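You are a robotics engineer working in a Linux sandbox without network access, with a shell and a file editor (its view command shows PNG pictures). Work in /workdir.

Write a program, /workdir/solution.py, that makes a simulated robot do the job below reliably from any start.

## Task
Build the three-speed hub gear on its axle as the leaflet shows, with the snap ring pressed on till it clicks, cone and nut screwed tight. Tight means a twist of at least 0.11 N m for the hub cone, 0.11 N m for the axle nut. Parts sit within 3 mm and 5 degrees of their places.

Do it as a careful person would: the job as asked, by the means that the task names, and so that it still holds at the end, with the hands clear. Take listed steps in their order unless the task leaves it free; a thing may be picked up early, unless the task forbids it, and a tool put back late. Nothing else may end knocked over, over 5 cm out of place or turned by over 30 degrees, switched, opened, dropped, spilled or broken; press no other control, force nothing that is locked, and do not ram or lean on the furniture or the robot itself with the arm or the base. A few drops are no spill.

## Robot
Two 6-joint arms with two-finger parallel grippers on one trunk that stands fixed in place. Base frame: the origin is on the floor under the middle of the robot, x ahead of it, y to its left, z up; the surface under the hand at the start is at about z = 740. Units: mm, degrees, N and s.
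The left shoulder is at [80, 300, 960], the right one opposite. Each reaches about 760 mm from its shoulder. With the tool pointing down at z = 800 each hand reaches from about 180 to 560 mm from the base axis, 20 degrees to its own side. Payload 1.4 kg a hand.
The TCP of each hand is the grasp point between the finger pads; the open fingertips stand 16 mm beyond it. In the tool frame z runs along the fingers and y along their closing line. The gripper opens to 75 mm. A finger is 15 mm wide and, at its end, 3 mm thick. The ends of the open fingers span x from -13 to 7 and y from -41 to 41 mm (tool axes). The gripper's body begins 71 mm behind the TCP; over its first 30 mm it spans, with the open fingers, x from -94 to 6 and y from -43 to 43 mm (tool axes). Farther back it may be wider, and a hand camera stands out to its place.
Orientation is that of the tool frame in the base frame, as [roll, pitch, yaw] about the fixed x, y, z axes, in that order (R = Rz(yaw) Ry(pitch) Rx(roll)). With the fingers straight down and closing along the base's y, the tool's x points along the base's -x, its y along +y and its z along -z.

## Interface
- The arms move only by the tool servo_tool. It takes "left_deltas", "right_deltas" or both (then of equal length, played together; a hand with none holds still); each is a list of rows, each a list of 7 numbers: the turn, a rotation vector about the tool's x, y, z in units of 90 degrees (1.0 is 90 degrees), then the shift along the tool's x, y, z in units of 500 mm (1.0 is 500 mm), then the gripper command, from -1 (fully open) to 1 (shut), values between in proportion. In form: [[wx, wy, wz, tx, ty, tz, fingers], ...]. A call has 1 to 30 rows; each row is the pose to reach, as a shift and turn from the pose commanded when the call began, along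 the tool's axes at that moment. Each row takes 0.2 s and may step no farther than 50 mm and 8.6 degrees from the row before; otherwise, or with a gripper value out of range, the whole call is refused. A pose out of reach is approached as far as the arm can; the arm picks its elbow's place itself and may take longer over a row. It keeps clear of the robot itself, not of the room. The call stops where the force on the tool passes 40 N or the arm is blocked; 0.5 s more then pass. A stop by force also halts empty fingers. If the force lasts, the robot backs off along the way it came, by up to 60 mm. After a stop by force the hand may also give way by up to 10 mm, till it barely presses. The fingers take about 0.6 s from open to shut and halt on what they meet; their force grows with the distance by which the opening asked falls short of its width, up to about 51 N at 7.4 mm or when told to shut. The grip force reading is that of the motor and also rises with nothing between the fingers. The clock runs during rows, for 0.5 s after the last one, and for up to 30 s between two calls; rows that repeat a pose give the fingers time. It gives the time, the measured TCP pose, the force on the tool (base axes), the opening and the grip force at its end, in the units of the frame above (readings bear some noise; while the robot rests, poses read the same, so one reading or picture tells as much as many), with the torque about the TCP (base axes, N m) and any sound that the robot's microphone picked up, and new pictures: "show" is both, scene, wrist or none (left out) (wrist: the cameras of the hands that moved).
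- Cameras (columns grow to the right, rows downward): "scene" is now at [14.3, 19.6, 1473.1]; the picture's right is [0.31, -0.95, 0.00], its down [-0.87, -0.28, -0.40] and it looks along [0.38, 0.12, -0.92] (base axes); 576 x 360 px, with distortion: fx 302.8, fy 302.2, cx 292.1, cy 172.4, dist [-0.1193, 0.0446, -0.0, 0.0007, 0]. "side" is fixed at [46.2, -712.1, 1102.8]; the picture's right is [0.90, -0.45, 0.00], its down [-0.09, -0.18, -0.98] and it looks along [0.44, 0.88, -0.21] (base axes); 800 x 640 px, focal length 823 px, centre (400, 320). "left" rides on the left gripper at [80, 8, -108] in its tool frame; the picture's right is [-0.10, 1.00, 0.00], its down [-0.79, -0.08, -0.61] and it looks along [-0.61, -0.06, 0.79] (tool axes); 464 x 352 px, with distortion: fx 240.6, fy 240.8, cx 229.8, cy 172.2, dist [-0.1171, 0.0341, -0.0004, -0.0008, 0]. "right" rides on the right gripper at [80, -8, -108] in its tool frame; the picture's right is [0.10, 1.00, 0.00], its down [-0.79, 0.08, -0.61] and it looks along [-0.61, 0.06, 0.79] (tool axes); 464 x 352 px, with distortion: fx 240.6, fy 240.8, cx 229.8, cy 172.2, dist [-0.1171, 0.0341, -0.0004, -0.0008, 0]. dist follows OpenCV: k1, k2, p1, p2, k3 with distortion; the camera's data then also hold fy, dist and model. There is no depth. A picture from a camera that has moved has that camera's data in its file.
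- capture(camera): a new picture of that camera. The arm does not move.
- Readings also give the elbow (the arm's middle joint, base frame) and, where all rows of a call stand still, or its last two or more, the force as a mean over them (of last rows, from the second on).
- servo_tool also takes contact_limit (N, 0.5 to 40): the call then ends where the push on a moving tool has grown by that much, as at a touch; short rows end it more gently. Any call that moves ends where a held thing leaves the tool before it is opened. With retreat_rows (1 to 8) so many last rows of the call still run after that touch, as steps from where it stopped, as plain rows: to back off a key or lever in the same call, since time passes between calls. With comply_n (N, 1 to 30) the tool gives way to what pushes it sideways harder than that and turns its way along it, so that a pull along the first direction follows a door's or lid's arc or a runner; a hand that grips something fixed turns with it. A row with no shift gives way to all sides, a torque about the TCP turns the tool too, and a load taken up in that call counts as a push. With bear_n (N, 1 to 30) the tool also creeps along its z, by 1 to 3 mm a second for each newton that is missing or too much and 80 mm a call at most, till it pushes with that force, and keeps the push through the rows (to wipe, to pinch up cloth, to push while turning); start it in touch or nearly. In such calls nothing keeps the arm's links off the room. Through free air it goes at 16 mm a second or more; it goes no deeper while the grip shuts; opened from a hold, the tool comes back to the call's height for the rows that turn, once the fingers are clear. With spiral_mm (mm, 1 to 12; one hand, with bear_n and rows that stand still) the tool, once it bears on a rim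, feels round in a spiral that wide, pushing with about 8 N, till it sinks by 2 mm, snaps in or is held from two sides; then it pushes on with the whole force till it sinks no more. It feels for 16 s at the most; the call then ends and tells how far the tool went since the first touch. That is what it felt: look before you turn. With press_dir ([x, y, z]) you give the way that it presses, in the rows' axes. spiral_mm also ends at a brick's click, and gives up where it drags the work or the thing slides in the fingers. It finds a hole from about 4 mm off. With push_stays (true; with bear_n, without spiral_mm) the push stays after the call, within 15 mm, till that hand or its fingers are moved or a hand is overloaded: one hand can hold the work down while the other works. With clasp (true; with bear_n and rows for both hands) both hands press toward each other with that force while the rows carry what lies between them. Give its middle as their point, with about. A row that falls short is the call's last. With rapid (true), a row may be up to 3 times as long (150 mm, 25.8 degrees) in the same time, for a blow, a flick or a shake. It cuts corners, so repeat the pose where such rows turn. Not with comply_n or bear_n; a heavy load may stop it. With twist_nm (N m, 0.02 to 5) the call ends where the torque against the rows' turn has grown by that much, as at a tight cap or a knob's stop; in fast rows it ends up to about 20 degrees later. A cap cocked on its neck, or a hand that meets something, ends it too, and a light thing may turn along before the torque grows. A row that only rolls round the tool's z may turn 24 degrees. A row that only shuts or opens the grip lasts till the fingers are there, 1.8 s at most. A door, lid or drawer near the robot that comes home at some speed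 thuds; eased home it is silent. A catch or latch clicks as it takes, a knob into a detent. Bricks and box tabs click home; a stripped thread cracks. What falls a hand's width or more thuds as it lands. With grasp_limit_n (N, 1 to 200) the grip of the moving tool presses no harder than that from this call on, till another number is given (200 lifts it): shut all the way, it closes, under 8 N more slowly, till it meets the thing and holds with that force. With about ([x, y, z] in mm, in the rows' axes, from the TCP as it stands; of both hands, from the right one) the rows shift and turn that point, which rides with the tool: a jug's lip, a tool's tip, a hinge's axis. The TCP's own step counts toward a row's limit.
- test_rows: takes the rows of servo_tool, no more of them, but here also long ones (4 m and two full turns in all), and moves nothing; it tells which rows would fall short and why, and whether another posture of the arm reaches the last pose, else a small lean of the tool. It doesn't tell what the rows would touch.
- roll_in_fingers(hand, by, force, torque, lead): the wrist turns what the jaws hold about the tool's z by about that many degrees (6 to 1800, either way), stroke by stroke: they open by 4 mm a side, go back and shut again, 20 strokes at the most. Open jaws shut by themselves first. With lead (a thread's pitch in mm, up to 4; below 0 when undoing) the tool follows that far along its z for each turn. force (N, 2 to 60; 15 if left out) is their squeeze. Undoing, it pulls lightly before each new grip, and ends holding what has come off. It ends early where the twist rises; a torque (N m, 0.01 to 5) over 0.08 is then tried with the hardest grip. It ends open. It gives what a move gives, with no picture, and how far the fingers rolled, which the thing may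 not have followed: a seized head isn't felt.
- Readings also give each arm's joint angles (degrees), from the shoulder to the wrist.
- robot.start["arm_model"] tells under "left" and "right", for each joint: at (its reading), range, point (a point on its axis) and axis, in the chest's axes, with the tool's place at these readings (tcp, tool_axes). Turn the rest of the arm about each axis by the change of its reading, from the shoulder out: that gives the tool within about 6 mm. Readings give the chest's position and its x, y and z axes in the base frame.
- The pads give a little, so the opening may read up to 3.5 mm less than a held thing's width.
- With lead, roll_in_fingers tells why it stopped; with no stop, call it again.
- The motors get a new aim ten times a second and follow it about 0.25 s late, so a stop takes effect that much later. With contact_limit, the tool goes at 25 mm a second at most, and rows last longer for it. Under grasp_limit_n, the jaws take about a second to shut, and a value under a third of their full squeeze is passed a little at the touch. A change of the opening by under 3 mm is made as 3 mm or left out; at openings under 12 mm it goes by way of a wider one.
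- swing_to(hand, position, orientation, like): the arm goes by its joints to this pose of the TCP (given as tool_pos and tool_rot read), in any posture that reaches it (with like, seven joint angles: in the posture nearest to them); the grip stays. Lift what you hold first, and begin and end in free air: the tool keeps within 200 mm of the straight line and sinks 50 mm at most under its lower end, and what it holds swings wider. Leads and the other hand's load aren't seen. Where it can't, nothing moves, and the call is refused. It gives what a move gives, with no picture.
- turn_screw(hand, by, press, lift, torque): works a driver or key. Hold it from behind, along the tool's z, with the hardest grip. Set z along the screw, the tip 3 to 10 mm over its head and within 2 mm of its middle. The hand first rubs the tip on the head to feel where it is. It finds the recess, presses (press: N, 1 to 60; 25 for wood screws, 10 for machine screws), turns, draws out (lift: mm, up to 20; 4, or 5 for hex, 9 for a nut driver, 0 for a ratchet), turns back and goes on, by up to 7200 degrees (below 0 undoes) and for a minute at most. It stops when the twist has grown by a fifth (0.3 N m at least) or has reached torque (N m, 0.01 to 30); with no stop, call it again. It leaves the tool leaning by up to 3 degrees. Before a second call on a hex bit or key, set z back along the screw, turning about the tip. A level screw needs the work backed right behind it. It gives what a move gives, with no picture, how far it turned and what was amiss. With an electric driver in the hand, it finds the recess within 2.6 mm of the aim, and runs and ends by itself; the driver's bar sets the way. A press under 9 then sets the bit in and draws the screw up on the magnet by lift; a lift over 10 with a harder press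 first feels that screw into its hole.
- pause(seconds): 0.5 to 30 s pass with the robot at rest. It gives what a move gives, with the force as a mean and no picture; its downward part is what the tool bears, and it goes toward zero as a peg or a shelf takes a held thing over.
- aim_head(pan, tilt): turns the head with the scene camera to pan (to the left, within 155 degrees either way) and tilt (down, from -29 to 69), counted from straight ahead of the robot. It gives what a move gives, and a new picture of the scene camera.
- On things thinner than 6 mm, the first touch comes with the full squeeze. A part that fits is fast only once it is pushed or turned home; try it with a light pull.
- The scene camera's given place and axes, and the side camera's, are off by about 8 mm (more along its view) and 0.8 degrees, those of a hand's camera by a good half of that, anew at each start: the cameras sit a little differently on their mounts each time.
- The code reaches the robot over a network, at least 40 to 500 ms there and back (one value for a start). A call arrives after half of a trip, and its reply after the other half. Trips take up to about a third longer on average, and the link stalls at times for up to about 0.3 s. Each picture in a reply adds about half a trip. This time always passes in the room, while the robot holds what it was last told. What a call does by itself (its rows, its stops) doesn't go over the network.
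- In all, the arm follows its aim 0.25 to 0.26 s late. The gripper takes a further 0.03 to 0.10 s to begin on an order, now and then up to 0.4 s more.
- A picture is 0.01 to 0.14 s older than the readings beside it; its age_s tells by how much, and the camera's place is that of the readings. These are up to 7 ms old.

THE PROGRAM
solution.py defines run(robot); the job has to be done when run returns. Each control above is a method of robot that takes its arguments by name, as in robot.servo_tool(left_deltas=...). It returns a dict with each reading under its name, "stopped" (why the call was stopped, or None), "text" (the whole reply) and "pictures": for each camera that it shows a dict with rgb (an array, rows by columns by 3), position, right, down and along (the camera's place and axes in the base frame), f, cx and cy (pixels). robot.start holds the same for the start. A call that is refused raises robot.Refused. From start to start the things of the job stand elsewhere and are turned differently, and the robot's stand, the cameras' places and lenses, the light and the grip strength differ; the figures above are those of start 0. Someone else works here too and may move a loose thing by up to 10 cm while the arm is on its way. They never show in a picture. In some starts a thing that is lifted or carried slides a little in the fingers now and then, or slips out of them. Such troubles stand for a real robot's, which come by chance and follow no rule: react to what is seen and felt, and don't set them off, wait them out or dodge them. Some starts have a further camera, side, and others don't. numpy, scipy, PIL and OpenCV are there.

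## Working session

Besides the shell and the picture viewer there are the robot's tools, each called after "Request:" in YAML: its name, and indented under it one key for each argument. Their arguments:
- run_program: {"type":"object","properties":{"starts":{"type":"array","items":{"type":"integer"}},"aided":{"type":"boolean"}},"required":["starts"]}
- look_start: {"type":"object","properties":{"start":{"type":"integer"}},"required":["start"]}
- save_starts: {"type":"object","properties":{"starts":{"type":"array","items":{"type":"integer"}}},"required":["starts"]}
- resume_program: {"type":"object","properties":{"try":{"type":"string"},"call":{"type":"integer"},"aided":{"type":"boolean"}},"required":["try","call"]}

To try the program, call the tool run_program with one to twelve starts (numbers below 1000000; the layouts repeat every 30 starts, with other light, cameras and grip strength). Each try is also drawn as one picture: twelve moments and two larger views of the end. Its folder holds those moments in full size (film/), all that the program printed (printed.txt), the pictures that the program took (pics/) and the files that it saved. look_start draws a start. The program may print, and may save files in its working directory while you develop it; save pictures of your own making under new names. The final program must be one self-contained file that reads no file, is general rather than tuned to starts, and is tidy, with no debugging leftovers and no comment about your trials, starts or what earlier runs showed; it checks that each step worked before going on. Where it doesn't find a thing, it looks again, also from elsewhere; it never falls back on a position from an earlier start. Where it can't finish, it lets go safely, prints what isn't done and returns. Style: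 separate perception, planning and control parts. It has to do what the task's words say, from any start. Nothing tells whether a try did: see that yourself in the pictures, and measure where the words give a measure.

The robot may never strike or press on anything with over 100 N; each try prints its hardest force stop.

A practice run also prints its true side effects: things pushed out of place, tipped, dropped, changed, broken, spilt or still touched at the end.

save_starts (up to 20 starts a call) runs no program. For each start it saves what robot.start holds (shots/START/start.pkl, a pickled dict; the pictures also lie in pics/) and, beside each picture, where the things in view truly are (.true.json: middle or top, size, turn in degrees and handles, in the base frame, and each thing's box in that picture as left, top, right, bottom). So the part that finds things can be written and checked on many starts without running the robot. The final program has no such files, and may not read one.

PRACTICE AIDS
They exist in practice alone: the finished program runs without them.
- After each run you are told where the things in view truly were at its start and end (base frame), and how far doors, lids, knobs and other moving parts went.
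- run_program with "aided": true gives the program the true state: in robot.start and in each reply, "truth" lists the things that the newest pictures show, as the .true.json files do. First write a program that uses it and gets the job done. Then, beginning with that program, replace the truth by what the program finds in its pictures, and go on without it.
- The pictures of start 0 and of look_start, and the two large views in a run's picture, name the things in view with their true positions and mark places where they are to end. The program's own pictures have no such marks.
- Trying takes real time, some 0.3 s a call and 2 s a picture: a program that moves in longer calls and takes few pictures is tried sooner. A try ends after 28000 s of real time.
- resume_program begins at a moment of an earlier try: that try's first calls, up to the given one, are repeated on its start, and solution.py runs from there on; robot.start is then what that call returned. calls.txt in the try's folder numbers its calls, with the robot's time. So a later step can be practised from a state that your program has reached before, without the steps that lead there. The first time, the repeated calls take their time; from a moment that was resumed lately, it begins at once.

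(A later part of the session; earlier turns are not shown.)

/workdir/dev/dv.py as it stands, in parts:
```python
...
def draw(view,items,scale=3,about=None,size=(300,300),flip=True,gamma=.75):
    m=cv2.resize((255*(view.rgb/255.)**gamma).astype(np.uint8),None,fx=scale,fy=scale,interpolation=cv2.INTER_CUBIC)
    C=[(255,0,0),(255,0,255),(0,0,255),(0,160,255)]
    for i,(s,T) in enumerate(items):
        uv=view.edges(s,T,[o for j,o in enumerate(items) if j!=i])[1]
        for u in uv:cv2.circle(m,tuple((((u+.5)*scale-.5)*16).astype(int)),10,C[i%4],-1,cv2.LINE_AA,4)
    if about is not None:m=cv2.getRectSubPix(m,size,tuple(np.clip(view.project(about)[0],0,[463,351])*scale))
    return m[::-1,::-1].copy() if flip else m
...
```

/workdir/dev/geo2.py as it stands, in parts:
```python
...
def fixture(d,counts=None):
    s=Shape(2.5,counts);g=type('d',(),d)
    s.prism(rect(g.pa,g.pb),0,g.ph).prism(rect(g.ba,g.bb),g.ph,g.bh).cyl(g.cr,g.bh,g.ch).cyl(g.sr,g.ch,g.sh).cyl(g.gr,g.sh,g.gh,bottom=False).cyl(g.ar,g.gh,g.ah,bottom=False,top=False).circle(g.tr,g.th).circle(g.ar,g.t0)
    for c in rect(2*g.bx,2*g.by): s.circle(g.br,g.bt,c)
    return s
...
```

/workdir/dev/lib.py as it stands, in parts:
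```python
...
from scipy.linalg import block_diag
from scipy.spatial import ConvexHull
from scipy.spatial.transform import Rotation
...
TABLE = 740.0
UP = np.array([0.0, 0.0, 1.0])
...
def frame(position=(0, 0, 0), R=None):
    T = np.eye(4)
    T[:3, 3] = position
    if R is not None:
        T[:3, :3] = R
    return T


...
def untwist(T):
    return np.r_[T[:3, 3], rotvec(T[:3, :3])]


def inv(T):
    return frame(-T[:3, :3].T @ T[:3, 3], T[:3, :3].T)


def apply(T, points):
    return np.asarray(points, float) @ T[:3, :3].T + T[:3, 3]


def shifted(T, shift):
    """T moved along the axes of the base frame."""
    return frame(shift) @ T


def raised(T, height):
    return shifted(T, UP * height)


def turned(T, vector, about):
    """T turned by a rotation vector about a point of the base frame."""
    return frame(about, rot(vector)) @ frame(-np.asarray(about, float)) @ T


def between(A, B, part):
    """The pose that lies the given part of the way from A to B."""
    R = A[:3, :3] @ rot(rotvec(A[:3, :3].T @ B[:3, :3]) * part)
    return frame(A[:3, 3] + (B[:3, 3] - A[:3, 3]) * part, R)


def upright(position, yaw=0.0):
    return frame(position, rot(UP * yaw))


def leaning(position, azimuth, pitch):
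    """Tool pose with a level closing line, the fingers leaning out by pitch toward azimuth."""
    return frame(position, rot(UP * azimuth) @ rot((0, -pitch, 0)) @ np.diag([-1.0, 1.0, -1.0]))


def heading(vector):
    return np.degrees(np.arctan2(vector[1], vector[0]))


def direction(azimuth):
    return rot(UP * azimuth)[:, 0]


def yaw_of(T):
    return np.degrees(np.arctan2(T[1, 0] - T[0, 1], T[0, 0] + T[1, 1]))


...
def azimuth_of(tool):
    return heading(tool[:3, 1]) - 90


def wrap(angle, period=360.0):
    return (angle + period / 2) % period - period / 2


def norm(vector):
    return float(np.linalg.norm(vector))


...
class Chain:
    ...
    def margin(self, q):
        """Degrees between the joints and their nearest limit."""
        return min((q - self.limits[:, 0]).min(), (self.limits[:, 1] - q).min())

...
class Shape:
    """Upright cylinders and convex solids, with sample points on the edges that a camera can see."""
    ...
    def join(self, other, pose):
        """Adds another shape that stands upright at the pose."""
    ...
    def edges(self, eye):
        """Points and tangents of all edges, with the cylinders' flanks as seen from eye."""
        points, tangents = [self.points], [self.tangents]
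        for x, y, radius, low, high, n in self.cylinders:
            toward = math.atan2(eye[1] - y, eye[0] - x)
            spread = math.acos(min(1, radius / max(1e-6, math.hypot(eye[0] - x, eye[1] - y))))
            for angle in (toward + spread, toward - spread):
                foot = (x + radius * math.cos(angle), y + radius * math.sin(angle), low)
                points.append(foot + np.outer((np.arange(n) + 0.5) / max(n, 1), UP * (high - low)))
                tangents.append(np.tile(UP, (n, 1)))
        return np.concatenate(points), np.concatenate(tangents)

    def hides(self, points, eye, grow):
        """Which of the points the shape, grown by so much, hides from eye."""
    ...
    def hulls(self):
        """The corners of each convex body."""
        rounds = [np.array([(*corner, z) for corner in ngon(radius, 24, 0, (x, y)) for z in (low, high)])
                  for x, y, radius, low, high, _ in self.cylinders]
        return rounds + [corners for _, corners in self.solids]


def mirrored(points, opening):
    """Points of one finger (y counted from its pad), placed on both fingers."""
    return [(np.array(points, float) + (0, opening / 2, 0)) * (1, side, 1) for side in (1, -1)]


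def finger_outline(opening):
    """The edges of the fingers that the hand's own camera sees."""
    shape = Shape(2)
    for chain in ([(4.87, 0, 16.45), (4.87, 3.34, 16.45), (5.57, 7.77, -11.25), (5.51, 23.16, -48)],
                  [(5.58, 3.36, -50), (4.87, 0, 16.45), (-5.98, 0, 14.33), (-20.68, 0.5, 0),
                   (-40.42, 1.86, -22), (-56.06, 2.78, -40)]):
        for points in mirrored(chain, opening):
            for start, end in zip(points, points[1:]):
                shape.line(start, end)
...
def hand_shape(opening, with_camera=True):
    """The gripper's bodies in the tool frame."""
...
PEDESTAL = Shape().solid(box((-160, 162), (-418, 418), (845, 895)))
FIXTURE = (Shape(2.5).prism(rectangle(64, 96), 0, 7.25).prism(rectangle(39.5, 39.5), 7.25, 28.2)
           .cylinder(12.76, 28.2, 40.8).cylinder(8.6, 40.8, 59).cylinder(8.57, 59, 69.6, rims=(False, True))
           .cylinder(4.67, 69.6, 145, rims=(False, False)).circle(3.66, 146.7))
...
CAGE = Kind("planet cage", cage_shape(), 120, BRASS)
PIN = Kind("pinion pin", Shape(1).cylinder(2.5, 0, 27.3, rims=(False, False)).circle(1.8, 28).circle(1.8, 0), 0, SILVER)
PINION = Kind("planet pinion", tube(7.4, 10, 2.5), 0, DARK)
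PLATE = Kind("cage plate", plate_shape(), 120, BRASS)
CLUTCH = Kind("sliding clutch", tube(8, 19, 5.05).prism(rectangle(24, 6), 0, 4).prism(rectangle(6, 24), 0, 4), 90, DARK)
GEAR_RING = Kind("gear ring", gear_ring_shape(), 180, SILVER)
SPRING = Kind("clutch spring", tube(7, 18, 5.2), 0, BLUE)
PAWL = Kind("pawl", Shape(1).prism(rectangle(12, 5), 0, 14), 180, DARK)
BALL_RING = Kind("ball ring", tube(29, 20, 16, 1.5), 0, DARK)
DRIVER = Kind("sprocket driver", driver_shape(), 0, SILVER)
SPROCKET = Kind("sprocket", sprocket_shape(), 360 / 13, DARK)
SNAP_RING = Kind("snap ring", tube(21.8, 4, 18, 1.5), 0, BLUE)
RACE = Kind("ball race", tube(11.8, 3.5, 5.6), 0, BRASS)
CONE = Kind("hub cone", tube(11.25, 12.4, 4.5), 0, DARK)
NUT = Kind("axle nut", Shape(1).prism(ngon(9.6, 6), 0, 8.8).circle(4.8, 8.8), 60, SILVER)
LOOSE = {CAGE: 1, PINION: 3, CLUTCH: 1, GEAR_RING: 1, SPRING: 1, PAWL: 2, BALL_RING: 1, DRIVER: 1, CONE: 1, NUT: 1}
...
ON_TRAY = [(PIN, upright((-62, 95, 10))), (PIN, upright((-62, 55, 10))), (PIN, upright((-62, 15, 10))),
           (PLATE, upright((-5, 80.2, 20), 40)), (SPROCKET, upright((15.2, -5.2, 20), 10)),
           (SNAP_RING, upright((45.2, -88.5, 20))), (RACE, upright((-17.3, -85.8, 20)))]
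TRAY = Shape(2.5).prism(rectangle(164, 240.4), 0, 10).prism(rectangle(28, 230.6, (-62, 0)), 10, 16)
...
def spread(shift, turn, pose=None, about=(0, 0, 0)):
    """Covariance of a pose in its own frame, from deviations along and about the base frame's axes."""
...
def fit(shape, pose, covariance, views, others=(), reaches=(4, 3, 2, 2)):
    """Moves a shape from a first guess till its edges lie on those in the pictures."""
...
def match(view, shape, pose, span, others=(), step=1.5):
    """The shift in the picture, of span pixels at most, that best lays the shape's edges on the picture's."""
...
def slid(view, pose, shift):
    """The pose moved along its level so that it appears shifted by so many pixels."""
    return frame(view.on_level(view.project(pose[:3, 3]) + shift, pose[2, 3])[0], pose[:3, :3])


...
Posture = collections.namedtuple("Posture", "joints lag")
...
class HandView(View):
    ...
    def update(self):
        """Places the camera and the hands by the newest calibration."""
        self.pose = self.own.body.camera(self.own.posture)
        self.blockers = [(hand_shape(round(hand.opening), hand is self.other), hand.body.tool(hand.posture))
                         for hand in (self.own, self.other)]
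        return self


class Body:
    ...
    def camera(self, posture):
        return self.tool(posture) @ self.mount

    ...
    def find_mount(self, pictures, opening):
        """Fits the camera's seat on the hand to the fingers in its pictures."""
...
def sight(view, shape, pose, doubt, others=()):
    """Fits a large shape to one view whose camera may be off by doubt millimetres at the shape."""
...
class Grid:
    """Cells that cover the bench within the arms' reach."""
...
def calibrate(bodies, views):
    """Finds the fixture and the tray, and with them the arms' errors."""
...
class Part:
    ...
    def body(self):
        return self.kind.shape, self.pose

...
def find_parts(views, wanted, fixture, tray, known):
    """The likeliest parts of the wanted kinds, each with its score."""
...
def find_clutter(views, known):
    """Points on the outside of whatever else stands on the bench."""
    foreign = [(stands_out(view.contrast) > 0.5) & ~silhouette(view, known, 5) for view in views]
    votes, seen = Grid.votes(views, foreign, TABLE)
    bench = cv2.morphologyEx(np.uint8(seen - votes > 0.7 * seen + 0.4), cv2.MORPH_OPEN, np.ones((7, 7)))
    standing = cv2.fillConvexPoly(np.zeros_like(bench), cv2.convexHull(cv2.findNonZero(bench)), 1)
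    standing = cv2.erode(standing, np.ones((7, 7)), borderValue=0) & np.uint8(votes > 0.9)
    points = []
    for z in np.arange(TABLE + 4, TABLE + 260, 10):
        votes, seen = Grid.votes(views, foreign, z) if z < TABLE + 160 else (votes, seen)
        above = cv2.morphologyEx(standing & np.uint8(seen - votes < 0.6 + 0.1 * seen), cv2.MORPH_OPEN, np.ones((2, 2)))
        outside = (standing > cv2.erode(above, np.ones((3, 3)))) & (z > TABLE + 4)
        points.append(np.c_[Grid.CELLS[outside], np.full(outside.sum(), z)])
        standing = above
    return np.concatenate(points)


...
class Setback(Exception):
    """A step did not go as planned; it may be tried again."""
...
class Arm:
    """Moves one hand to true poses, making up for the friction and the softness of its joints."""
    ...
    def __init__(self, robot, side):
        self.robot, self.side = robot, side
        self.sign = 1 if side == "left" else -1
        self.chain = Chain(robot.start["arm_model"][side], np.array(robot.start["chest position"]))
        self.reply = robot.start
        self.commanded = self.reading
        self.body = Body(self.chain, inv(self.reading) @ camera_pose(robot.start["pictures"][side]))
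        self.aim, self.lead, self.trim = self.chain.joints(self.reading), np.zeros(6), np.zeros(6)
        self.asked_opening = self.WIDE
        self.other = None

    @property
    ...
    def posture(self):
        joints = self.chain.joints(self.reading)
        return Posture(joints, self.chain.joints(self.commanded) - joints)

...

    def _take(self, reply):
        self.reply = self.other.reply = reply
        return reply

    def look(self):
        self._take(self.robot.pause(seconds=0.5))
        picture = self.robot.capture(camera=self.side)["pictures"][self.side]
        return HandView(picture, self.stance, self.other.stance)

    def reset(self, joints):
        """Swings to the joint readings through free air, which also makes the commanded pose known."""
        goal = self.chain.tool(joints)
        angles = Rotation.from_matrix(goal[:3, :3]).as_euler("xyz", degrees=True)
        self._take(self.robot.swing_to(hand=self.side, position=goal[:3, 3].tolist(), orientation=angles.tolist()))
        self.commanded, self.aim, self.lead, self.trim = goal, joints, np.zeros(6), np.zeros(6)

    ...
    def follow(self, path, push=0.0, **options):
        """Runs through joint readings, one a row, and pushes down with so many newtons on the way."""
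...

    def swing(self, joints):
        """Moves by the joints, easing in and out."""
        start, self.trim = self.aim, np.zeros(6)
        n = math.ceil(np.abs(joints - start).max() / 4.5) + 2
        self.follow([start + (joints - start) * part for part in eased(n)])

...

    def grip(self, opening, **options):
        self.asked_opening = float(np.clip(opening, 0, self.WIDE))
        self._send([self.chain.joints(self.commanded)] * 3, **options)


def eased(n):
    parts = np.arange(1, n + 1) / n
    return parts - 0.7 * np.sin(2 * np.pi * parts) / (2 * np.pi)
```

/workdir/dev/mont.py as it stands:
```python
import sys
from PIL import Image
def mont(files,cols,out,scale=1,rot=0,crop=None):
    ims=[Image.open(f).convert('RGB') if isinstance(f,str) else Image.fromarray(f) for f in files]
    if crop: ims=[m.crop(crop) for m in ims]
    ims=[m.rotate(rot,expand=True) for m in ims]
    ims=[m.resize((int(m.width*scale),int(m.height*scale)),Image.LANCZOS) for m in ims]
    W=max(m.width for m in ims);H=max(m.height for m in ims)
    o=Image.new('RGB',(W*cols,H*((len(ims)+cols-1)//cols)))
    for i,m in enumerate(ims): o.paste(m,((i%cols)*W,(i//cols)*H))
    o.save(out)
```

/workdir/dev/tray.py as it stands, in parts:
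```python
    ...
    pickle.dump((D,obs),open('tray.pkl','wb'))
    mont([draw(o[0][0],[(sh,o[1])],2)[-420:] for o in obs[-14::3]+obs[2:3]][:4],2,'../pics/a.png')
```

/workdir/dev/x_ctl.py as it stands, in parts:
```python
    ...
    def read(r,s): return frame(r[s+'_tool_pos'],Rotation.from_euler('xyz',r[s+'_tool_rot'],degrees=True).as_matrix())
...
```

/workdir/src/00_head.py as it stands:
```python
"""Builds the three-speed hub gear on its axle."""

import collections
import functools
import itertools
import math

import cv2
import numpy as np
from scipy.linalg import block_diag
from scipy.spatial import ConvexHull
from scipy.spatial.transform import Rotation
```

View /workdir/pics/a.png

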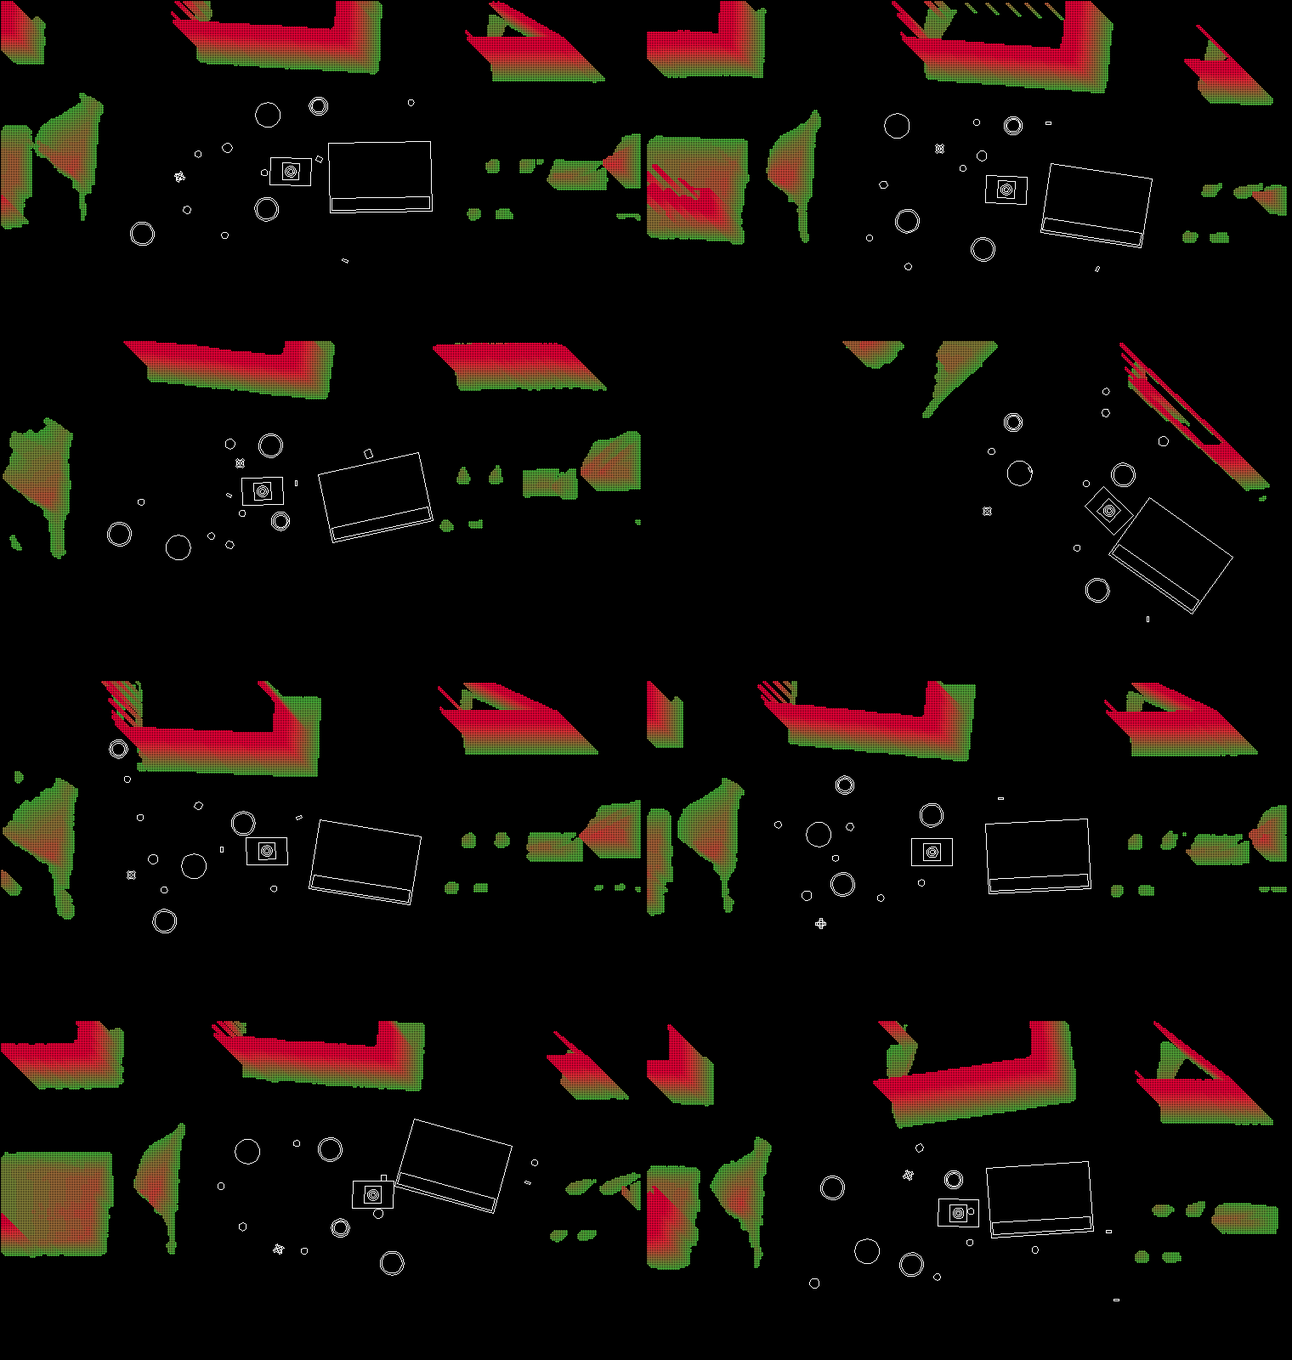

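```bash
cd /workdir
python - <<'EOF'
p='/workdir/src/30_shapes.py';s=open(p).read()
s=s.replace('''        return rounds + [corners for _, corners in self.solids]
''','''        return rounds + [corners for _, corners in self.solids]

    @functools.cached_property
    def cloud(self):
        """Points all over the surface."""
        points = []
        for corners in self.hulls:
            step = np.clip(np.ptp(corners, axis=0).max() / 20, 2.5, 14)
            for a, b, c in corners[ConvexHull(corners).simplices]:
                n = math.ceil(max(norm(b - a), norm(c - a), norm(c - b)) / step)
                i, j = np.triu_indices(n + 1)
                points.append(a + np.outer(i / n, b - a) + np.outer(1 - j / n, c - a))
        points = np.concatenate(points)
        step = np.clip(np.ptp(points, axis=0).max() / 50, 2, 12)
        return points[np.unique((points / step).round(), axis=0, return_index=True)[1]]
''')
open(p,'w').write(s)
p='/workdir/src/48_survey.py';s=open(p).read()
s=s.replace('''    """Points on the outside of whatever else stands on the bench."""''','''    """Points on the outside of whatever else stands on the bench, and the cells that lie well within the bare bench."""''')
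s=s.replace('''    return np.concatenate(points)
''','''    return np.concatenate(points), Grid.CELLS[::7, ::7][cv2.erode(bench, np.ones((21, 21)))[::7, ::7] > 0]


class Bench:
    """What is known of the things on the bench."""

    def __init__(self, calibration):
        self.calibration = calibration
        self.fixture, self.tray = calibration.places[FIXTURE], calibration.places[TRAY]
        self.on_tray = [Part(kind, self.tray @ pose) for kind, pose in ON_TRAY]
        self.loose, self.built = [], []
        self.clutter, self.bare = np.zeros((0, 3)), np.zeros((0, 2))

    @property
    def axle(self):
        return self.fixture[:3, 3]

    @property
    def stack(self):
        return [(FIXTURE, self.fixture)] + [part.body for part in self.built]

    def bodies(self, without=()):
        parts = self.on_tray + self.loose + self.built
        return [(FIXTURE, self.fixture), (TRAY, self.tray)] + [part.body for part in parts if part not in without]

    def take_stock(self, views):
        """Finds the loose parts that are not yet built in, and the clutter."""
        wanted = collections.Counter(LOOSE) - collections.Counter(part.kind for part in self.built)
        known = [part.body for part in self.on_tray + self.built]
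        self.loose = [part for _, part in find_parts(views, wanted, self.fixture, self.tray, known)[0]]
        self.clutter, self.bare = find_clutter(views, self.bodies())
''')
open(p,'w').write(s)
EOF
cat > src/50_planning.py <<'EOF'
# ---------------------------------------------------------------------------
# Planning: grasps, clear ways and places to watch from
# ---------------------------------------------------------------------------

Grip = collections.namedtuple("Grip", "width tip pitch force")
Grip.__doc__ = "Width between the pads, height of the fingertips on the part, the pitch that suits best, and the squeeze."
GRIPS = {CAGE: Grip(47.2, 10, 47, 30), PIN: Grip(5, 19, 44, 20), PINION: Grip(14.8, 2.5, 36, 20),
         PLATE: Grip(44, 0, 36, 25), CLUTCH: Grip(16, 7, 28, 25), GEAR_RING: Grip(56, 24, 32, 40),
         SPRING: Grip(14, 6, 28, 10), PAWL: Grip(12, 8, 44, 20), BALL_RING: Grip(58, 8, 28, 35),
         DRIVER: Grip(35.2, 17, 28, 30), SPROCKET: Grip(58, 0, 20, 25), SNAP_RING: Grip(43.6, 0.5, 20, 25),
         RACE: Grip(23.6, 0, 24, 15), CONE: Grip(22.5, 4, 20, 25), NUT: Grip(16.6, 2.5, 20, 25)}
FINGERTIP = np.array([(4.87, 0, 16.45), (-5.98, 0, 14.33)])
AXLE_TOP = 146.7
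HOVER = 45.0


def grasp(kind, foot, azimuth, pitch):
    """The tool pose at which the fingertips pinch a part that stands on foot."""
    R = leaning(foot, azimuth, pitch)[:3, :3]
    share = np.clip(0.5 + pitch / 60, 0.1, 0.9)
    tips = FINGERTIP @ R.T
    pinch = np.r_[(share * tips[0] + (1 - share) * tips[1])[:2], tips[:, 2].min() - GRIPS[kind].tip]
    return frame(foot - pinch, R)


def grasp_azimuths(part):
    """The azimuths from which the fingers close squarely on a standing part."""
    step, phase = {PAWL: (180, 90), NUT: (60, 0), SPROCKET: (180 / 13, 7)}.get(part.kind, (12, 0))
    return yaw_of(part.pose) + phase + np.arange(0, 359.9, step)


@functools.lru_cache(maxsize=None)
def hand_planes(opening):
    """The bounding planes of the hand's bodies, those of all but the fingers with an allowance."""
    solids = [planes + (0, 0, 0, -3 * (corners[:, 2].min() < -100)) for planes, corners in hand_shape(opening).solids]
    return np.concatenate(solids), np.cumsum([0] + [len(planes) for planes in solids[:-1]])


class Room:
    """The free space round one hand."""

    def __init__(self, bodies, points=()):
        self.points = np.concatenate([apply(pose, shape.cloud) for shape, pose in bodies] + list(points))
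        self.tree = cKDTree(self.points)

    def clearance(self, tool, opening, load=None):
        """About how far (up to 30 mm) the hand, and the load that it holds, keep from everything."""
        planes, starts = hand_planes(round(opening))
        near = self.points[self.tree.query_ball_point(apply(tool, (0, 0, -95)), 165)]
        gap = min(30, apply(tool, np.concatenate(hand_shape(round(opening)).hulls[6:]))[:, 2].min() - TABLE - 3)
        if len(near):
            near = apply(inv(tool), near)
            near = near[(np.abs(near[:, 1]) < 92) & (near[:, 2] < 47)]
            gap = np.maximum.reduceat(near @ planes[:, :3].T + planes[:, 3], starts, axis=1).min(initial=gap)
        if load is not None:
            gap = min(gap, self.tree.query(apply(tool, load), distance_upper_bound=30)[0].min())
        return gap


def arm_cloud(arm, joints=None):
    """Points on the hand and the forearm, grown a little."""
    frames = arm.chain.frames((arm.posture.joints if joints is None else joints) + arm.body.errors[:6])
    links = [a + np.outer(np.linspace(0, 1, 8), b - a) for a, b in zip(frames[1:4, :3, 3], frames[2:5, :3, 3])]
    around = np.r_[np.eye(3), -np.eye(3)] * 45
    return np.r_[apply(frames[6], hand_shape(round(arm.opening / 25) * 25).cloud), (np.concatenate(links)[:, None] + around).reshape(-1, 3)]


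Way = collections.namedtuple("Way", "arm pick place")


class Planner:
    """Chooses how to take a part and how to bring it to its place."""

    def __init__(self, bench, arms):
        self.bench, self.arms = bench, arms

    def room(self, without=(), other=None):
        return Room([(PEDESTAL, np.eye(4))] + self.bench.bodies(without),
                    [self.bench.clutter] + ([] if other is None else [arm_cloud(other)]))

    @staticmethod
    def reaches(arm, tool, margin=4):
        joints = arm.body.joints(tool)
        return arm.chain.margin(joints) > margin and joints[2] > 2.5 * margin + 5

    def descends(self, arm, room, tool, opening, rise, gap=1.5):
        """Whether the hand can come straight down to the pose from so high above it."""
        return (all(self.reaches(arm, raised(tool, height)) for height in (0, rise)) and
                all(room.clearance(raised(tool, height), opening) > gap + 0.04 * height
                    for height in (0, 8, 18, 30, rise)))

    @staticmethod
    def askew(arm, tool):
        """By how many degrees the hand points away from straight out."""
        return wrap(azimuth_of(tool) - heading(tool[:3, 3] - arm.chain.base))

    def picks(self, part, pitches):
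        """All grasps on a standing part that an arm reaches, the handiest first."""
        found = []
        for arm, azimuth, pitch in itertools.product(self.arms, grasp_azimuths(part), pitches):
            tool = grasp(part.kind, part.pose[:3, 3], azimuth, pitch)
            if self.reaches(arm, tool):
                far = max(0, norm((self.bench.axle - arm.chain.base)[:2]) - 480)
                found.append((abs(pitch - pitches[0]) + 0.12 * abs(self.askew(arm, tool)) + 0.04 * far, arm, tool))
        return [one[1:] for one in sorted(found, key=lambda one: one[0])]

    def placing(self, arm, room, kind, hold, seat, period, rise, askew=60):
        """The handiest tool pose that sets a held part on a seat; it may be turned there by steps of period."""
        tools = [seat @ upright((0, 0, 0), yaw) @ inv(hold) for yaw in np.arange(0, 359.9, period or 10)]
        for tool in sorted(tools, key=lambda tool: abs(self.askew(arm, tool))):
            if abs(self.askew(arm, tool)) < askew and self.descends(arm, room, tool, GRIPS[kind].width + 7, rise):
                return tool
        return None

    def way(self, part, seat, period, rise, pitches):
        """One grasp that takes the part from where it stands to a seat."""
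        room = self.room([part])
        for arm, tool in self.picks(part, pitches):
            if self.descends(arm, room, tool, wide_for(part.kind), HOVER):
                place = self.placing(arm, room, part.kind, inv(tool) @ part.pose, seat, period, rise)
                if place is not None:
                    return Way(arm, tool, place)
        return None

    def lifted(self, arm, joints):
        """Joint readings for a pose high above this one, drawn in as far as need be."""
        tool = arm.body.tool(Posture(joints, np.zeros(6)))
        inward = -direction(heading(tool[:3, 3] - arm.chain.base))
        for back, steeper in sorted(itertools.product(range(-120, 241, 30), range(-30, 31, 10)), key=lambda x: abs(x[0]) + 3 * abs(x[1])):
            high = shifted(turned(tool, np.cross(UP, inward) * steeper, tool[:3, 3]), inward * back + UP * max(0, TABLE + 225 - tool[2, 3]))
            if self.reaches(arm, high):
                return arm.body.joints(high)
        return joints

    def route(self, arm, goal, load=None):
        """Joint readings through which the arm swings to the goal clear of everything."""
        room, start = self.room([arm.load], arm.other), arm.aim

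        def gap(joints):
            return room.clearance(arm.body.tool(Posture(joints, np.zeros(6))), arm.opening, load)

        def clear(a, b):
            n = math.ceil(np.abs(b - a).max() / 1.5) + 1
            return all(gap(q) > min(20, *(free + 1.5 * np.abs(q - end).max() for end, free in ends))
                       for q in np.linspace(a, b, n + 1)[1:-1])

        ends = [(start, gap(start) - 3), (goal, gap(goal) - 3)]
        up, over = self.lifted(arm, start), self.lifted(arm, goal)
        back = [np.r_[q[0], arm.rest[1:]] for q in (start, goal)]
        for vias in [], [up], [over], [up, over], [up, *back, over], [*back, over], [up, *back], back:
            stops = [start, *vias, goal]
            if all(clear(a, b) for a, b in zip(stops, stops[1:])):
                return stops[1:]
        raise Setback(f"the {arm.side} arm has no clear way")

    def lookout(self, arm, tools, opening, points):
        """Joint readings from which the idle arm sees the points well while the other hand works at the tool poses."""
        busy = [arm_cloud(arm.other, arm.other.body.joints(tool)) for tool in tools]
        room, target, options = Room([(PEDESTAL, np.eye(4))] + self.bench.bodies(), [self.bench.clutter] + busy), np.mean(points, 0), []
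        ahead, working = heading(target - arm.chain.base), azimuth_of(tools[-1])
        for distance, swing, aside, down in itertools.product((150, 175, 200, 235, 280, 340, 420), range(-45, 46, 15), (-27, 0, 27), (22, 32)):
            across = abs(math.sin(math.radians(ahead + swing - working)))
            tool = leaning(target, ahead + swing + aside, 52.3 - down + (8 if aside else 20))
            eye = target - distance * (direction(ahead + swing) * math.cos(math.radians(down)) - UP * math.sin(math.radians(down)))
            options.append((min(across, 0.9) / (distance + 60) * (1 + abs(aside) / 200 + down / 400), shifted(tool, eye - (tool @ arm.body.mount)[:3, 3])))
        for _, tool in sorted(options, key=lambda option: -option[0]):
            if self.reaches(arm, tool) and room.clearance(tool, 0) > 24:
                eye = (tool @ arm.body.mount)[:3, 3]
                if not hand_shape(0, False).hides(apply(inv(tool), points), apply(inv(tool), eye), 3).any():
                    return arm.body.joints(tool)
        raise Setback("there is no place to watch from")


def wide_for(kind):
    """The opening with which the fingers come down round a part."""
    return min(Arm.WIDE, GRIPS[kind].width + 16)


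EOF
sed -i 's/^from scipy.spatial import ConvexHull$/from scipy.spatial import ConvexHull, cKDTree/' src/00_head.py
python - <<'EOF'
p='/workdir/src/60_arm.py';s=open(p).read()
s=s.replace('''        self.other = None
''','''        self.other = self.load = None
        self.rest = self.outlook(-20, 300, 975, 0)
''')
s=s.replace('''    def _take(self''','''    def outlook(self, inward, reach, height, pitch, twisted=0):
        """Joint readings for a pose given by its bearing toward the other arm and its distance from the shoulder."""
        position = np.r_[self.chain.base[:2] + direction(-self.sign * inward)[:2] * reach, height]
        return self.chain.joints(leaning(position, -self.sign * (inward + twisted), pitch))

    def _take(self''')
a=s.index('    def swing(self');b=s.index('    def grip(')
s=s[:a]+'''    def swing(self, *stops):
        """Moves by the joints through the stops, easing in and out."""
        stops, self.trim = np.array([self.aim, *stops]), np.zeros(6)
        way = np.r_[0, np.cumsum(np.abs(np.diff(stops, axis=0)).max(1) + 1e-6)]
        parts = eased(math.ceil(way[-1] / 5) + 2) * way[-1]
        self.follow(np.array([np.interp(parts, way, joint) for joint in stops.T]).T)

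    def glide(self, goal, speed=60.0, **options):
        """Moves the tool along a straight line, at so many millimetres a second."""
        start, lag = self.body.tool(Posture(self.aim - self.trim, self.lead)), self.lead
        step = untwist(inv(start) @ goal)
        n = math.ceil(max(norm(step[:3]) / (0.2 * speed), norm(step[3:]) / 4)) + 1
        self.follow([self.body.joints(between(start, goal, part), lag) for part in eased(n)], **options)

    def settle(self, goal, within=0.5, tries=3):
        """Glides to a pose in free air and trims the joints till the readings agree."""
        self.glide(goal)
        for _ in range(tries):
            if norm(apply(self.tool, FINGERTIP[0]) - apply(goal, FINGERTIP[0])) < within:
                break
            joints = self.body.joints(goal, self.posture.lag)
            self.trim = np.clip(self.aim - self.posture.joints, -2.5, 2.5)
            self.follow([joints] * 2)

'''+s[b:]
open(p,'w').write(s)
EOF
cat > src/70_handling.py <<'EOF'
# ---------------------------------------------------------------------------
# Control: taking parts and setting them down
# ---------------------------------------------------------------------------

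SWEEP = [(240, 945, -10, [(-45, 0), (-10, 0), (25, -10), (60, -25)]),
         (370, 940, -3, [(68, -25), (42, -10), (15, 25), (-12, 0), (-40, 0)]),
         (470, 930, 15, [(-25, 0), (0, -10), (20, 25), (44, -10)])]


class Hands:
    """Both arms, with what they know of the bench."""

    def __init__(self, robot):
        self.arms = [Arm(robot, "left"), Arm(robot, "right")]
        self.arms[0].other, self.arms[1].other = self.arms[::-1]
        self.bench = self.planner = None

    def sweep(self):
        views = []
        for arm in self.arms:
            for reach, height, pitch, bearings in SWEEP:
                for inward, twisted in bearings:
                    arm.swing(arm.outlook(inward, reach, height, pitch, twisted))
                    views.append(arm.look())
            arm.swing(arm.rest)
        return views

    def get_acquainted(self):
        for arm in self.arms:
            arm.reset(arm.rest)
        views = self.sweep()
        for arm in self.arms:
            arm.body.find_mount([view.picture for view in views if view.own.body is arm.body][::2], Arm.WIDE)
        self.bench = Bench(calibrate([arm.body for arm in self.arms], [view.update() for view in views]))
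        self.planner = Planner(self.bench, self.arms)
        self.bench.take_stock(views)

    def travel(self, arm, joints):
        load = None if arm.load is None else apply(arm.hold, np.concatenate(arm.load.kind.shape.hulls))
        arm.swing(*self.planner.route(arm, joints, load))

    def retire(self, arm):
        if np.abs(arm.aim - arm.rest).max() > 3:
            self.travel(arm, arm.rest)

    def locate(self, part, views, doubt):
        """Fits a part at rest to views of one hand; the hand may be off by some millimetres in height too."""
        kind, pose, others = part.kind, part.pose, self.bench.bodies([part])
        if doubt > 3:
            view = views[-1]
            span = doubt * view.focal[0] / norm(pose[:3, 3] - view.pose[:3, 3])
            pose = slid(view, pose, match(view, kind.shape, pose, span, others)[0])
        for view in views:
            view.slack = 0.6
        found = fit(kind.shape, pose, spread((doubt, doubt, 2), (0.4, 0.4, 8), pose), views, others, (5, 4, 3, 2, 2))
        part.pose = found.pose
        return found.score

    def take(self, arm, part, tool):
        """Closes in on a part by sight, grips it and lifts it."""
        grip, azimuth, pitch = GRIPS[part.kind], azimuth_of(tool), pitch_of(tool)
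        turn = azimuth - yaw_of(part.pose)
        self.retire(arm.other)
        self.travel(arm, arm.body.joints(raised(tool, HOVER)))
        arm.grip(wide_for(part.kind))
        views = []
        for height, doubt in (18, 10), (0, 2):
            views.append(arm.look())
            score = self.locate(part, views, doubt)
            note("locate", part, views, score)
            if part.kind in (PAWL, NUT, SPROCKET):
                azimuth = yaw_of(part.pose) + turn
            arm.settle(raised(grasp(part.kind, part.pose[:3, 3], azimuth, pitch), height), 1.0)
        views.append(arm.look())
        note("locate", part, views, self.locate(part, views, 1))
        arm.hold = inv(arm.tool) @ part.pose
        arm.grip(0, grasp_limit_n=grip.force)
        arm.load = part
        arm.hold[1, 3] = 0
        note("gripped", arm.opening, grip.width)
        arm.glide(raised(arm.tool, HOVER))
        view = arm.look()
        view.slack = 0.3
        at = arm.tool @ arm.hold
        found = fit(part.kind.shape, at, spread(1, 2, at), [view])
        note("held", part, [view], found.score, found.pose)
        note("change", untwist(inv(at) @ found.pose))
        arm.hold = inv(arm.tool) @ found.pose

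    def register(self, view, others):
        """Corrects a view's camera pose by the fixture and what is built on it."""
        shape = Shape(1.5)
        for one, pose in self.bench.stack:
            shape.join(one, inv(self.bench.fixture) @ pose)
        found = sight(view, shape, self.bench.fixture, 6, others)
        change = self.bench.fixture @ inv(found.pose)
        note("register", view.own.body is self.arms[0].body, round(found.score, 2), round(found.samples), untwist(inv(self.bench.fixture) @ found.pose))
        return change, found

    def gauge(self, arm):
        """Measures where the held part is from the axle, by both hands' cameras."""
        part, views = arm.load, [arm.look(), arm.other.look()]
        changes = [self.register(view, [(part.kind.shape, arm.tool @ arm.hold)])[0] for view in views]
        for view, change in zip(views, changes):
            view.pose, view.slack = change @ view.pose, 0.2
            view.blockers = [(shape, (changes[0] if hand.body is arm.body else changes[1]) @ pose)
                             for (shape, pose), hand in zip(view.blockers, (view.own, view.other))]
        at = changes[0] @ arm.tool @ arm.hold
        found = fit(part.kind.shape, at, spread(2, 2, at), views, self.bench.stack, (6, 4, 3, 2, 2))
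        note("gauge", part, views, found.score, found.pose)
        part.pose = found.pose
        arm.hold = inv(changes[0] @ arm.tool) @ found.pose
        return inv(arm.tool) @ found.pose


def pitch_of(tool):
    return np.degrees(np.arctan2(tool[:3, 2] @ direction(azimuth_of(tool)), -tool[2, 2]))


EOF
cat > dev/devkit.py <<'EOF'
import pickle,sys,os,time,copyreg,traceback
np.set_printoptions(precision=2,suppress=True,linewidth=200)
NAMED={k:v for k,v in globals().items() if isinstance(v,(Kind,Shape))}
NAMED.update({k+'.shape':v.shape for k,v in list(NAMED.items()) if isinstance(v,Kind)})
NAME_OF={id(v):k for k,v in NAMED.items()}
class Dev: calls=0;robot=None;hands=None;shots=[];n=0;t0=time.time()
class Counted:
    def __init__(s,r):s.r=r;s.start=r.start;s.Refused=r.Refused
    def __getattr__(s,k):
        def f(**kw):
            Dev.calls+=1;o=getattr(s.r,k)(**kw)
            for key in o:
                if any(w in key for w in('sound','heard','microphone')):print('  SOUND',Dev.calls,key,o[key],file=LOGF)
            return o
        return f
class P(pickle.Pickler):
    def persistent_id(s,o):
        if isinstance(o,Counted):return 'robot'
        if isinstance(o,type) and globals().get(o.__name__) is o:return 'class '+o.__name__
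        return NAME_OF.get(id(o))
    def reducer_override(s,o):
        if isinstance(o,View):return(object.__new__,(type(o),),{k:v for k,v in o.__dict__.items() if k not in('image','slopes','contrast','clear')})
        if isinstance(o,Shape):return(object.__new__,(Shape,),{k:v for k,v in o.__dict__.items() if k not in('cloud','hulls')})
        return NotImplemented
class U(pickle.Unpickler):
    def persistent_load(s,k):return Dev.robot if k=='robot' else globals()[k[6:]] if k.startswith('class ') else NAMED[k]
def dump(o,f):
    with open(f,'wb') as h:P(h,4).dump(o)
def undump(f):return U(open(f,'rb')).load()
def checkpoint(name):
    dump((Dev.calls,Dev.hands),f'cp_{name}.pkl');print('checkpoint',name,'call',Dev.calls,'t',round(time.time()-Dev.t0),file=LOGF,flush=True)
LOGF=sys.stdout
def note(tag,*a):
    if a and isinstance(a[0],Part):
        part,views,score=a[:3];pose=a[3] if len(a)>3 else part.pose;b=Dev.hands.bench;Dev.n+=1
        dump((tag,part.kind,pose,views,[x for x in b.bodies([part])]),f'n{Dev.n:03d}.pkl')
        rel=untwist(pose)-np.r_[b.axle,0,0,0]
        print(f'[{Dev.n} c{Dev.calls}]',tag,part.kind.name,round(score,2),rel[:3].round(2),'tilt',pose[:2,2].round(3)*57.3,'yaw',round(yaw_of(pose),1),*a[4:],file=LOGF,flush=True)
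    else:print(f'   c{Dev.calls}',tag,*[round(x,2) if isinstance(x,float) else x for x in a],file=LOGF,flush=True)
def begin(robot,resume=None):
    global LOGF
    LOGF=open('log.txt','w');Dev.robot=Counted(robot)
    if resume:
        Dev.calls,Dev.hands=undump(resume)
    else:Dev.hands=Hands(Dev.robot)
    return Dev.hands
EOF
cat > build.py <<'EOF'
#!/usr/bin/env python3
import sys,glob
s=''.join(open(f).read() for f in sorted(glob.glob('/workdir/src/*.py'))).rstrip()+'\n'
kit='\n\n'+open('/workdir/dev/devkit.py').read()
open('/workdir/dev/lib.py','w').write(s+kit)
if sys.argv[1:]:s+=kit
for f in sys.argv[1:]: s+='\n\n'+open('/workdir/dev/'+f).read()
compile(s,'solution.py','exec')
open('/workdir/solution.py','w').write(s)
EOF
cat > dev/x1.py <<'EOF'
def run(robot):
    h=begin(robot);h.get_acquainted();checkpoint('seen');b=h.bench
    part=[p for p in b.loose if p.kind is CAGE][0];seat=upright(b.axle+UP*40.8)
    t=time.time();way=h.planner.way(part,seat,0,112,[47,45,49]);arm=way.arm;note('way',arm.side,time.time()-t,azimuth_of(way.pick),pitch_of(way.pick),azimuth_of(way.place))
    h.take(arm,part,way.pick);b.loose.remove(part);checkpoint('taken')
    seat=upright(seat[:3,3],yaw_of(way.place@arm.hold))
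    h.travel(arm,arm.body.joints(raised(seat,125)@inv(arm.hold)))
    arm.other.grip(0)
    q=h.planner.lookout(arm.other,[raised(way.place,z) for z in(125,60,0)],55,np.array([b.axle+UP*z for z in(50,100,160)]))
    h.travel(arm.other,q);checkpoint('over')
    for z in(112,60,33,33,20,8,2,0):
        hold=h.gauge(arm);arm.settle(raised(seat,z)@inv(hold),.4,2 if z>30 else 0)
    h.gauge(arm)
    arm.grip(58);arm.load=None;b.built.append(part);arm.glide(raised(arm.tool,30));arm.look();arm.other.look();checkpoint('cage')
EOF
./build.py x1.py; cd dev; cat > t2.py <<'EOF'
from t1 import *
class R: pass
st,L=pickle.load(open('../runs/014_start0/log.pkl','rb'));r=R();r.start=st;h=Hands(r)
cal,V=load(0);h.bench=b=Bench(cal);h.planner=Planner(b,h.arms);b.take_stock(V)
for a,B in zip(h.arms,cal.bodies):a.body=B;a.aim=a.rest;print(a.rest,a.chain.margin(a.rest))
part=[p for p in b.loose if p.kind is CAGE][0];seat=upright(b.axle+UP*40.8)
t=time.time();way=h.planner.way(part,seat,0,112,[47,45,49]);arm=way.arm;print('way',arm.side,time.time()-t,azimuth_of(way.pick),pitch_of(way.pick),azimuth_of(way.place))
print(h.planner.route(arm,arm.body.joints(raised(way.pick,45))),time.time()-t)
q=h.planner.lookout(arm.other,[raised(way.place,z) for z in(125,60,0)],55,np.array([b.axle+UP*z for z in(50,100,160)]));print(q,time.time()-t,arm.other.body.camera(Posture(q,0*q))[:3,3]-b.axle)
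print(len(h.planner.room().points),len(hand_shape(50).cloud))
dump(h.bench,'/tmp/x.pkl');print(undump('/tmp/x.pkl').loose[0].kind is b.loose[0].kind)
EOF
python t2.py
```

```text
[19.83 15.76 73.97 90.26 -0.   -0.17] 11.476484232116263
[-19.74  15.77  73.95  90.28  -0.     0.26] 11.486565159801685
way left 0.16729068756103516 -32.00000000000001 47.0 -32.00000000000001
[array([-26.54,  10.13, 137.9 , -14.15,   4.36,   4.83])] 0.23156118392944336
[ 27.49  21.23  84.73  35.44 -11.54 -16.11] 0.799466609954834 [ -73.85 -248.93  208.21]
44609 7030
True
```

Request:
run_program:
  starts: [0]

```text
start 0: the program ran to its end; ended at 227 s after 160 calls; force stops 0; side effects: none; picture: runs/015_start0/film.png
truly, at the start (base frame, mm): planet cage middle [369.0, 134.0, 749.0], turned -79.0 degrees; pinion pin middle [384.0, -37.0, 764.0], turned -88.0 degrees; planet pinion middle [455.0, 141.0, 745.0], turned 22.0 degrees; pinion pin middle [385.0, -77.0, 764.0], turned -88.0 degrees; planet pinion middle [498.0, 298.0, 745.0], turned 144.0 degrees; pinion pin middle [387.0, -117.0, 764.0], turned -88.0 degrees; planet pinion middle [307.0, 232.0, 745.0], turned 96.0 degrees; cage plate middle [441.0, -50.0, 762.0], turned -48.0 degrees; sliding clutch middle [444.0, 341.0, 749.0], turned 67.0 degrees; gear ring middle [308.0, 426.0, 760.0], turned -89.0 degrees; clutch spring middle [626.0, -198.0, 749.0], turned -124.0 degrees; pawl middle [251.0, -50.0, 747.0], turned -121.0 degrees; pawl middle [488.0, 14.0, 742.0], turned 155.0 degrees; ball ring middle [590.0, 136.0, 750.0], turned -142.0 degrees; sprocket driver middle [613.0, 18.0, 754.0], turned 65.0 degrees; sprocket middle [464.0, -134.0, 762.0], turned -78.0 degrees
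truly, at the end (base frame, mm): planet cage middle [458.0, 80.0, 791.0], turned -79.0 degrees; pinion pin middle [384.0, -37.0, 764.0], turned -88.0 degrees; planet pinion middle [455.0, 141.0, 745.0], turned 22.0 degrees; pinion pin middle [385.0, -77.0, 764.0], turned -88.0 degrees; planet pinion middle [498.0, 298.0, 745.0], turned 144.0 degrees; pinion pin middle [387.0, -117.0, 764.0], turned -88.0 degrees; planet pinion middle [307.0, 232.0, 745.0], turned 96.0 degrees; cage plate middle [441.0, -50.0, 762.0], turned -48.0 degrees; sliding clutch middle [444.0, 341.0, 749.0], turned 67.0 degrees; gear ring middle [308.0, 426.0, 760.0], turned -89.0 degrees; clutch spring middle [626.0, -198.0, 749.0], turned -124.0 degrees; pawl middle [251.0, -50.0, 747.0], turned -121.0 degrees; pawl middle [488.0, 14.0, 742.0], turned 155.0 degrees; ball ring middle [590.0, 136.0, 750.0], turned -142.0 degrees; sprocket driver middle [613.0, 18.0, 754.0], turned 65.0 degrees; sprocket middle [464.0, -134.0, 762.0], turned -78.0 degrees
```

```bash
cd /workdir; cat runs/015_start0/log.txt; tail -5 runs/015_start0/printed.txt
```

```text
checkpoint seen call 82 t 51
   c82 way left 0.17 -32.0 47.0 -32.0
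[1 c86] locate planet cage 0.72 [-87.42  54.66  -0.8 ] tilt [-0.23  0.11] yaw 31.2
[2 c92] locate planet cage 0.68 [-86.39  54.58  -0.39] tilt [-0.29  0.34] yaw 30.4
[3 c95] locate planet cage 0.69 [-86.05  54.57  -0.54] tilt [-0.34  0.46] yaw 30.4
   c96 gripped 46.5 47.2
[4 c99] held planet cage 0.6 [-89.24  56.07  42.78] tilt [ 0.8  -0.52] yaw 30.2
   c99 change [-0.38  0.92 -0.86  0.56  0.16 -0.04]
checkpoint taken call 99 t 60
checkpoint over call 102 t 64
   c106 register True 0.66 53 [ 2.77  0.84 -0.52  0.17 -0.63 -0.  ]
   c106 register False 0.77 247 [ 1.69  1.23  0.61 -0.29 -0.36 -0.29]
[5 c106] gauge planet cage 0.6 [ -4.9    4.31 159.26] tilt [ 1.32 -0.69] yaw 30.5
   c113 register True 0.66 48 [ 1.57 -0.47 -0.31  0.09 -0.39 -0.  ]
   c113 register False 0.79 243 [ 1.25  1.09  0.2  -0.37 -0.32 -0.24]
[6 c113] gauge planet cage 0.59 [ -1.25  -0.23 151.4 ] tilt [-0.06  0.74] yaw 30.9
   c120 register True 0.61 246 [-0.84 -1.54  0.29 -0.02 -0.04  0.42]
   c120 register False 0.77 232 [ 1.32  0.76  0.38 -0.53 -0.5  -0.18]
[7 c120] gauge planet cage 0.64 [-3.03  1.67 97.54] tilt [-0.17 -0.23] yaw 30.3
   c127 register True 0.58 323 [-0.43 -0.8  -0.94  0.27 -0.1   0.49]
   c127 register False 0.77 213 [ 1.25  1.2   0.46 -0.3  -0.23 -0.36]
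[8 c127] gauge planet cage 0.59 [-0.89  3.87 72.59] tilt [ 0.46 -0.57] yaw 31.4
   c134 register True 0.58 316 [-0.3   0.52 -0.71  0.19 -0.34  0.37]
   c134 register False 0.76 209 [ 1.22  1.04  0.25 -0.41 -0.23 -0.3 ]
[9 c134] gauge planet cage 0.62 [-1.25  1.66 70.58] tilt [-0.06  0.46] yaw 31.3
   c139 register True 0.58 330 [ 0.13  0.7  -0.85  0.25  0.11 -0.06]
   c139 register False 0.75 200 [ 1.23  1.21  0.33 -0.35 -0.42 -0.3 ]
[10 c139] gauge planet cage 0.62 [ 1.43  1.23 60.3 ] tilt [ 0.11 -0.69] yaw 31.1
   c144 register True 0.55 343 [-0.73 -1.08 -0.78  0.04  0.03  0.32]
   c144 register False 0.73 184 [ 1.52  1.37  0.37 -0.3  -0.84 -0.23]
[11 c144] gauge planet cage 0.6 [-0.15  0.29 49.84] tilt [-0.63  0.11] yaw 30.6
   c149 register True 0.58 329 [-1.62 -1.33 -0.52  0.14  0.18  0.28]
   c149 register False 0.72 174 [ 1.32  1.52  0.67 -0.16 -0.59 -0.38]
[12 c149] gauge planet cage 0.61 [ 0.64 -0.01 43.86] tilt [ 0.34 -0.23] yaw 30.8
   c154 register True 0.55 329 [-1.44 -1.32 -1.05  0.24  0.22  0.04]
   c154 register False 0.72 175 [ 1.49  1.75  0.89 -0.18 -0.75 -0.35]
[13 c154] gauge planet cage 0.62 [ 0.43  0.12 41.56] tilt [ 0.11 -0.  ] yaw 31.1
checkpoint cage call 160 t 90
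```

```bash
cd /workdir/dev; cat > sn.py <<'EOF'
# show notes: sn.py rundir n n n ... [s=scale] [w=size] [c=cols] [raw]
from dv import *
o=dict(s='3',w='400',c='4');A=[a for a in sys.argv[2:] if a.isdigit()];o.update(a.split('=') for a in sys.argv[2:] if '=' in a)
ims=[];d=sys.argv[1] if '/' in sys.argv[1] else '../runs/'+sys.argv[1]
for n in map(int,A):
    tag,kind,pose,views,bodies=undump(f'{d}/n{n:03d}.pkl');c=apply(pose,UP*kind.height/2)
    for v in views[-2:] if 'last' not in sys.argv else views[-1:]:
        near=[b for b in bodies if norm((b[1][:3,3]-c)[:2])<45]
        m=draw(v,[] if 'raw' in sys.argv else [(kind.shape,pose)]+near,float(o['s']),c,(int(o['w']),)*2);cv2.putText(m,str(n),(3,14),0,.5,(255,255,0));ims.append(m)
mont(ims,int(o['c']),'../pics/a.png')
EOF
rm -f ../pics/a.png; python sn.py 015_start0 3 5 7 8 13 s=2 w=420
```

```text
(no output)
```

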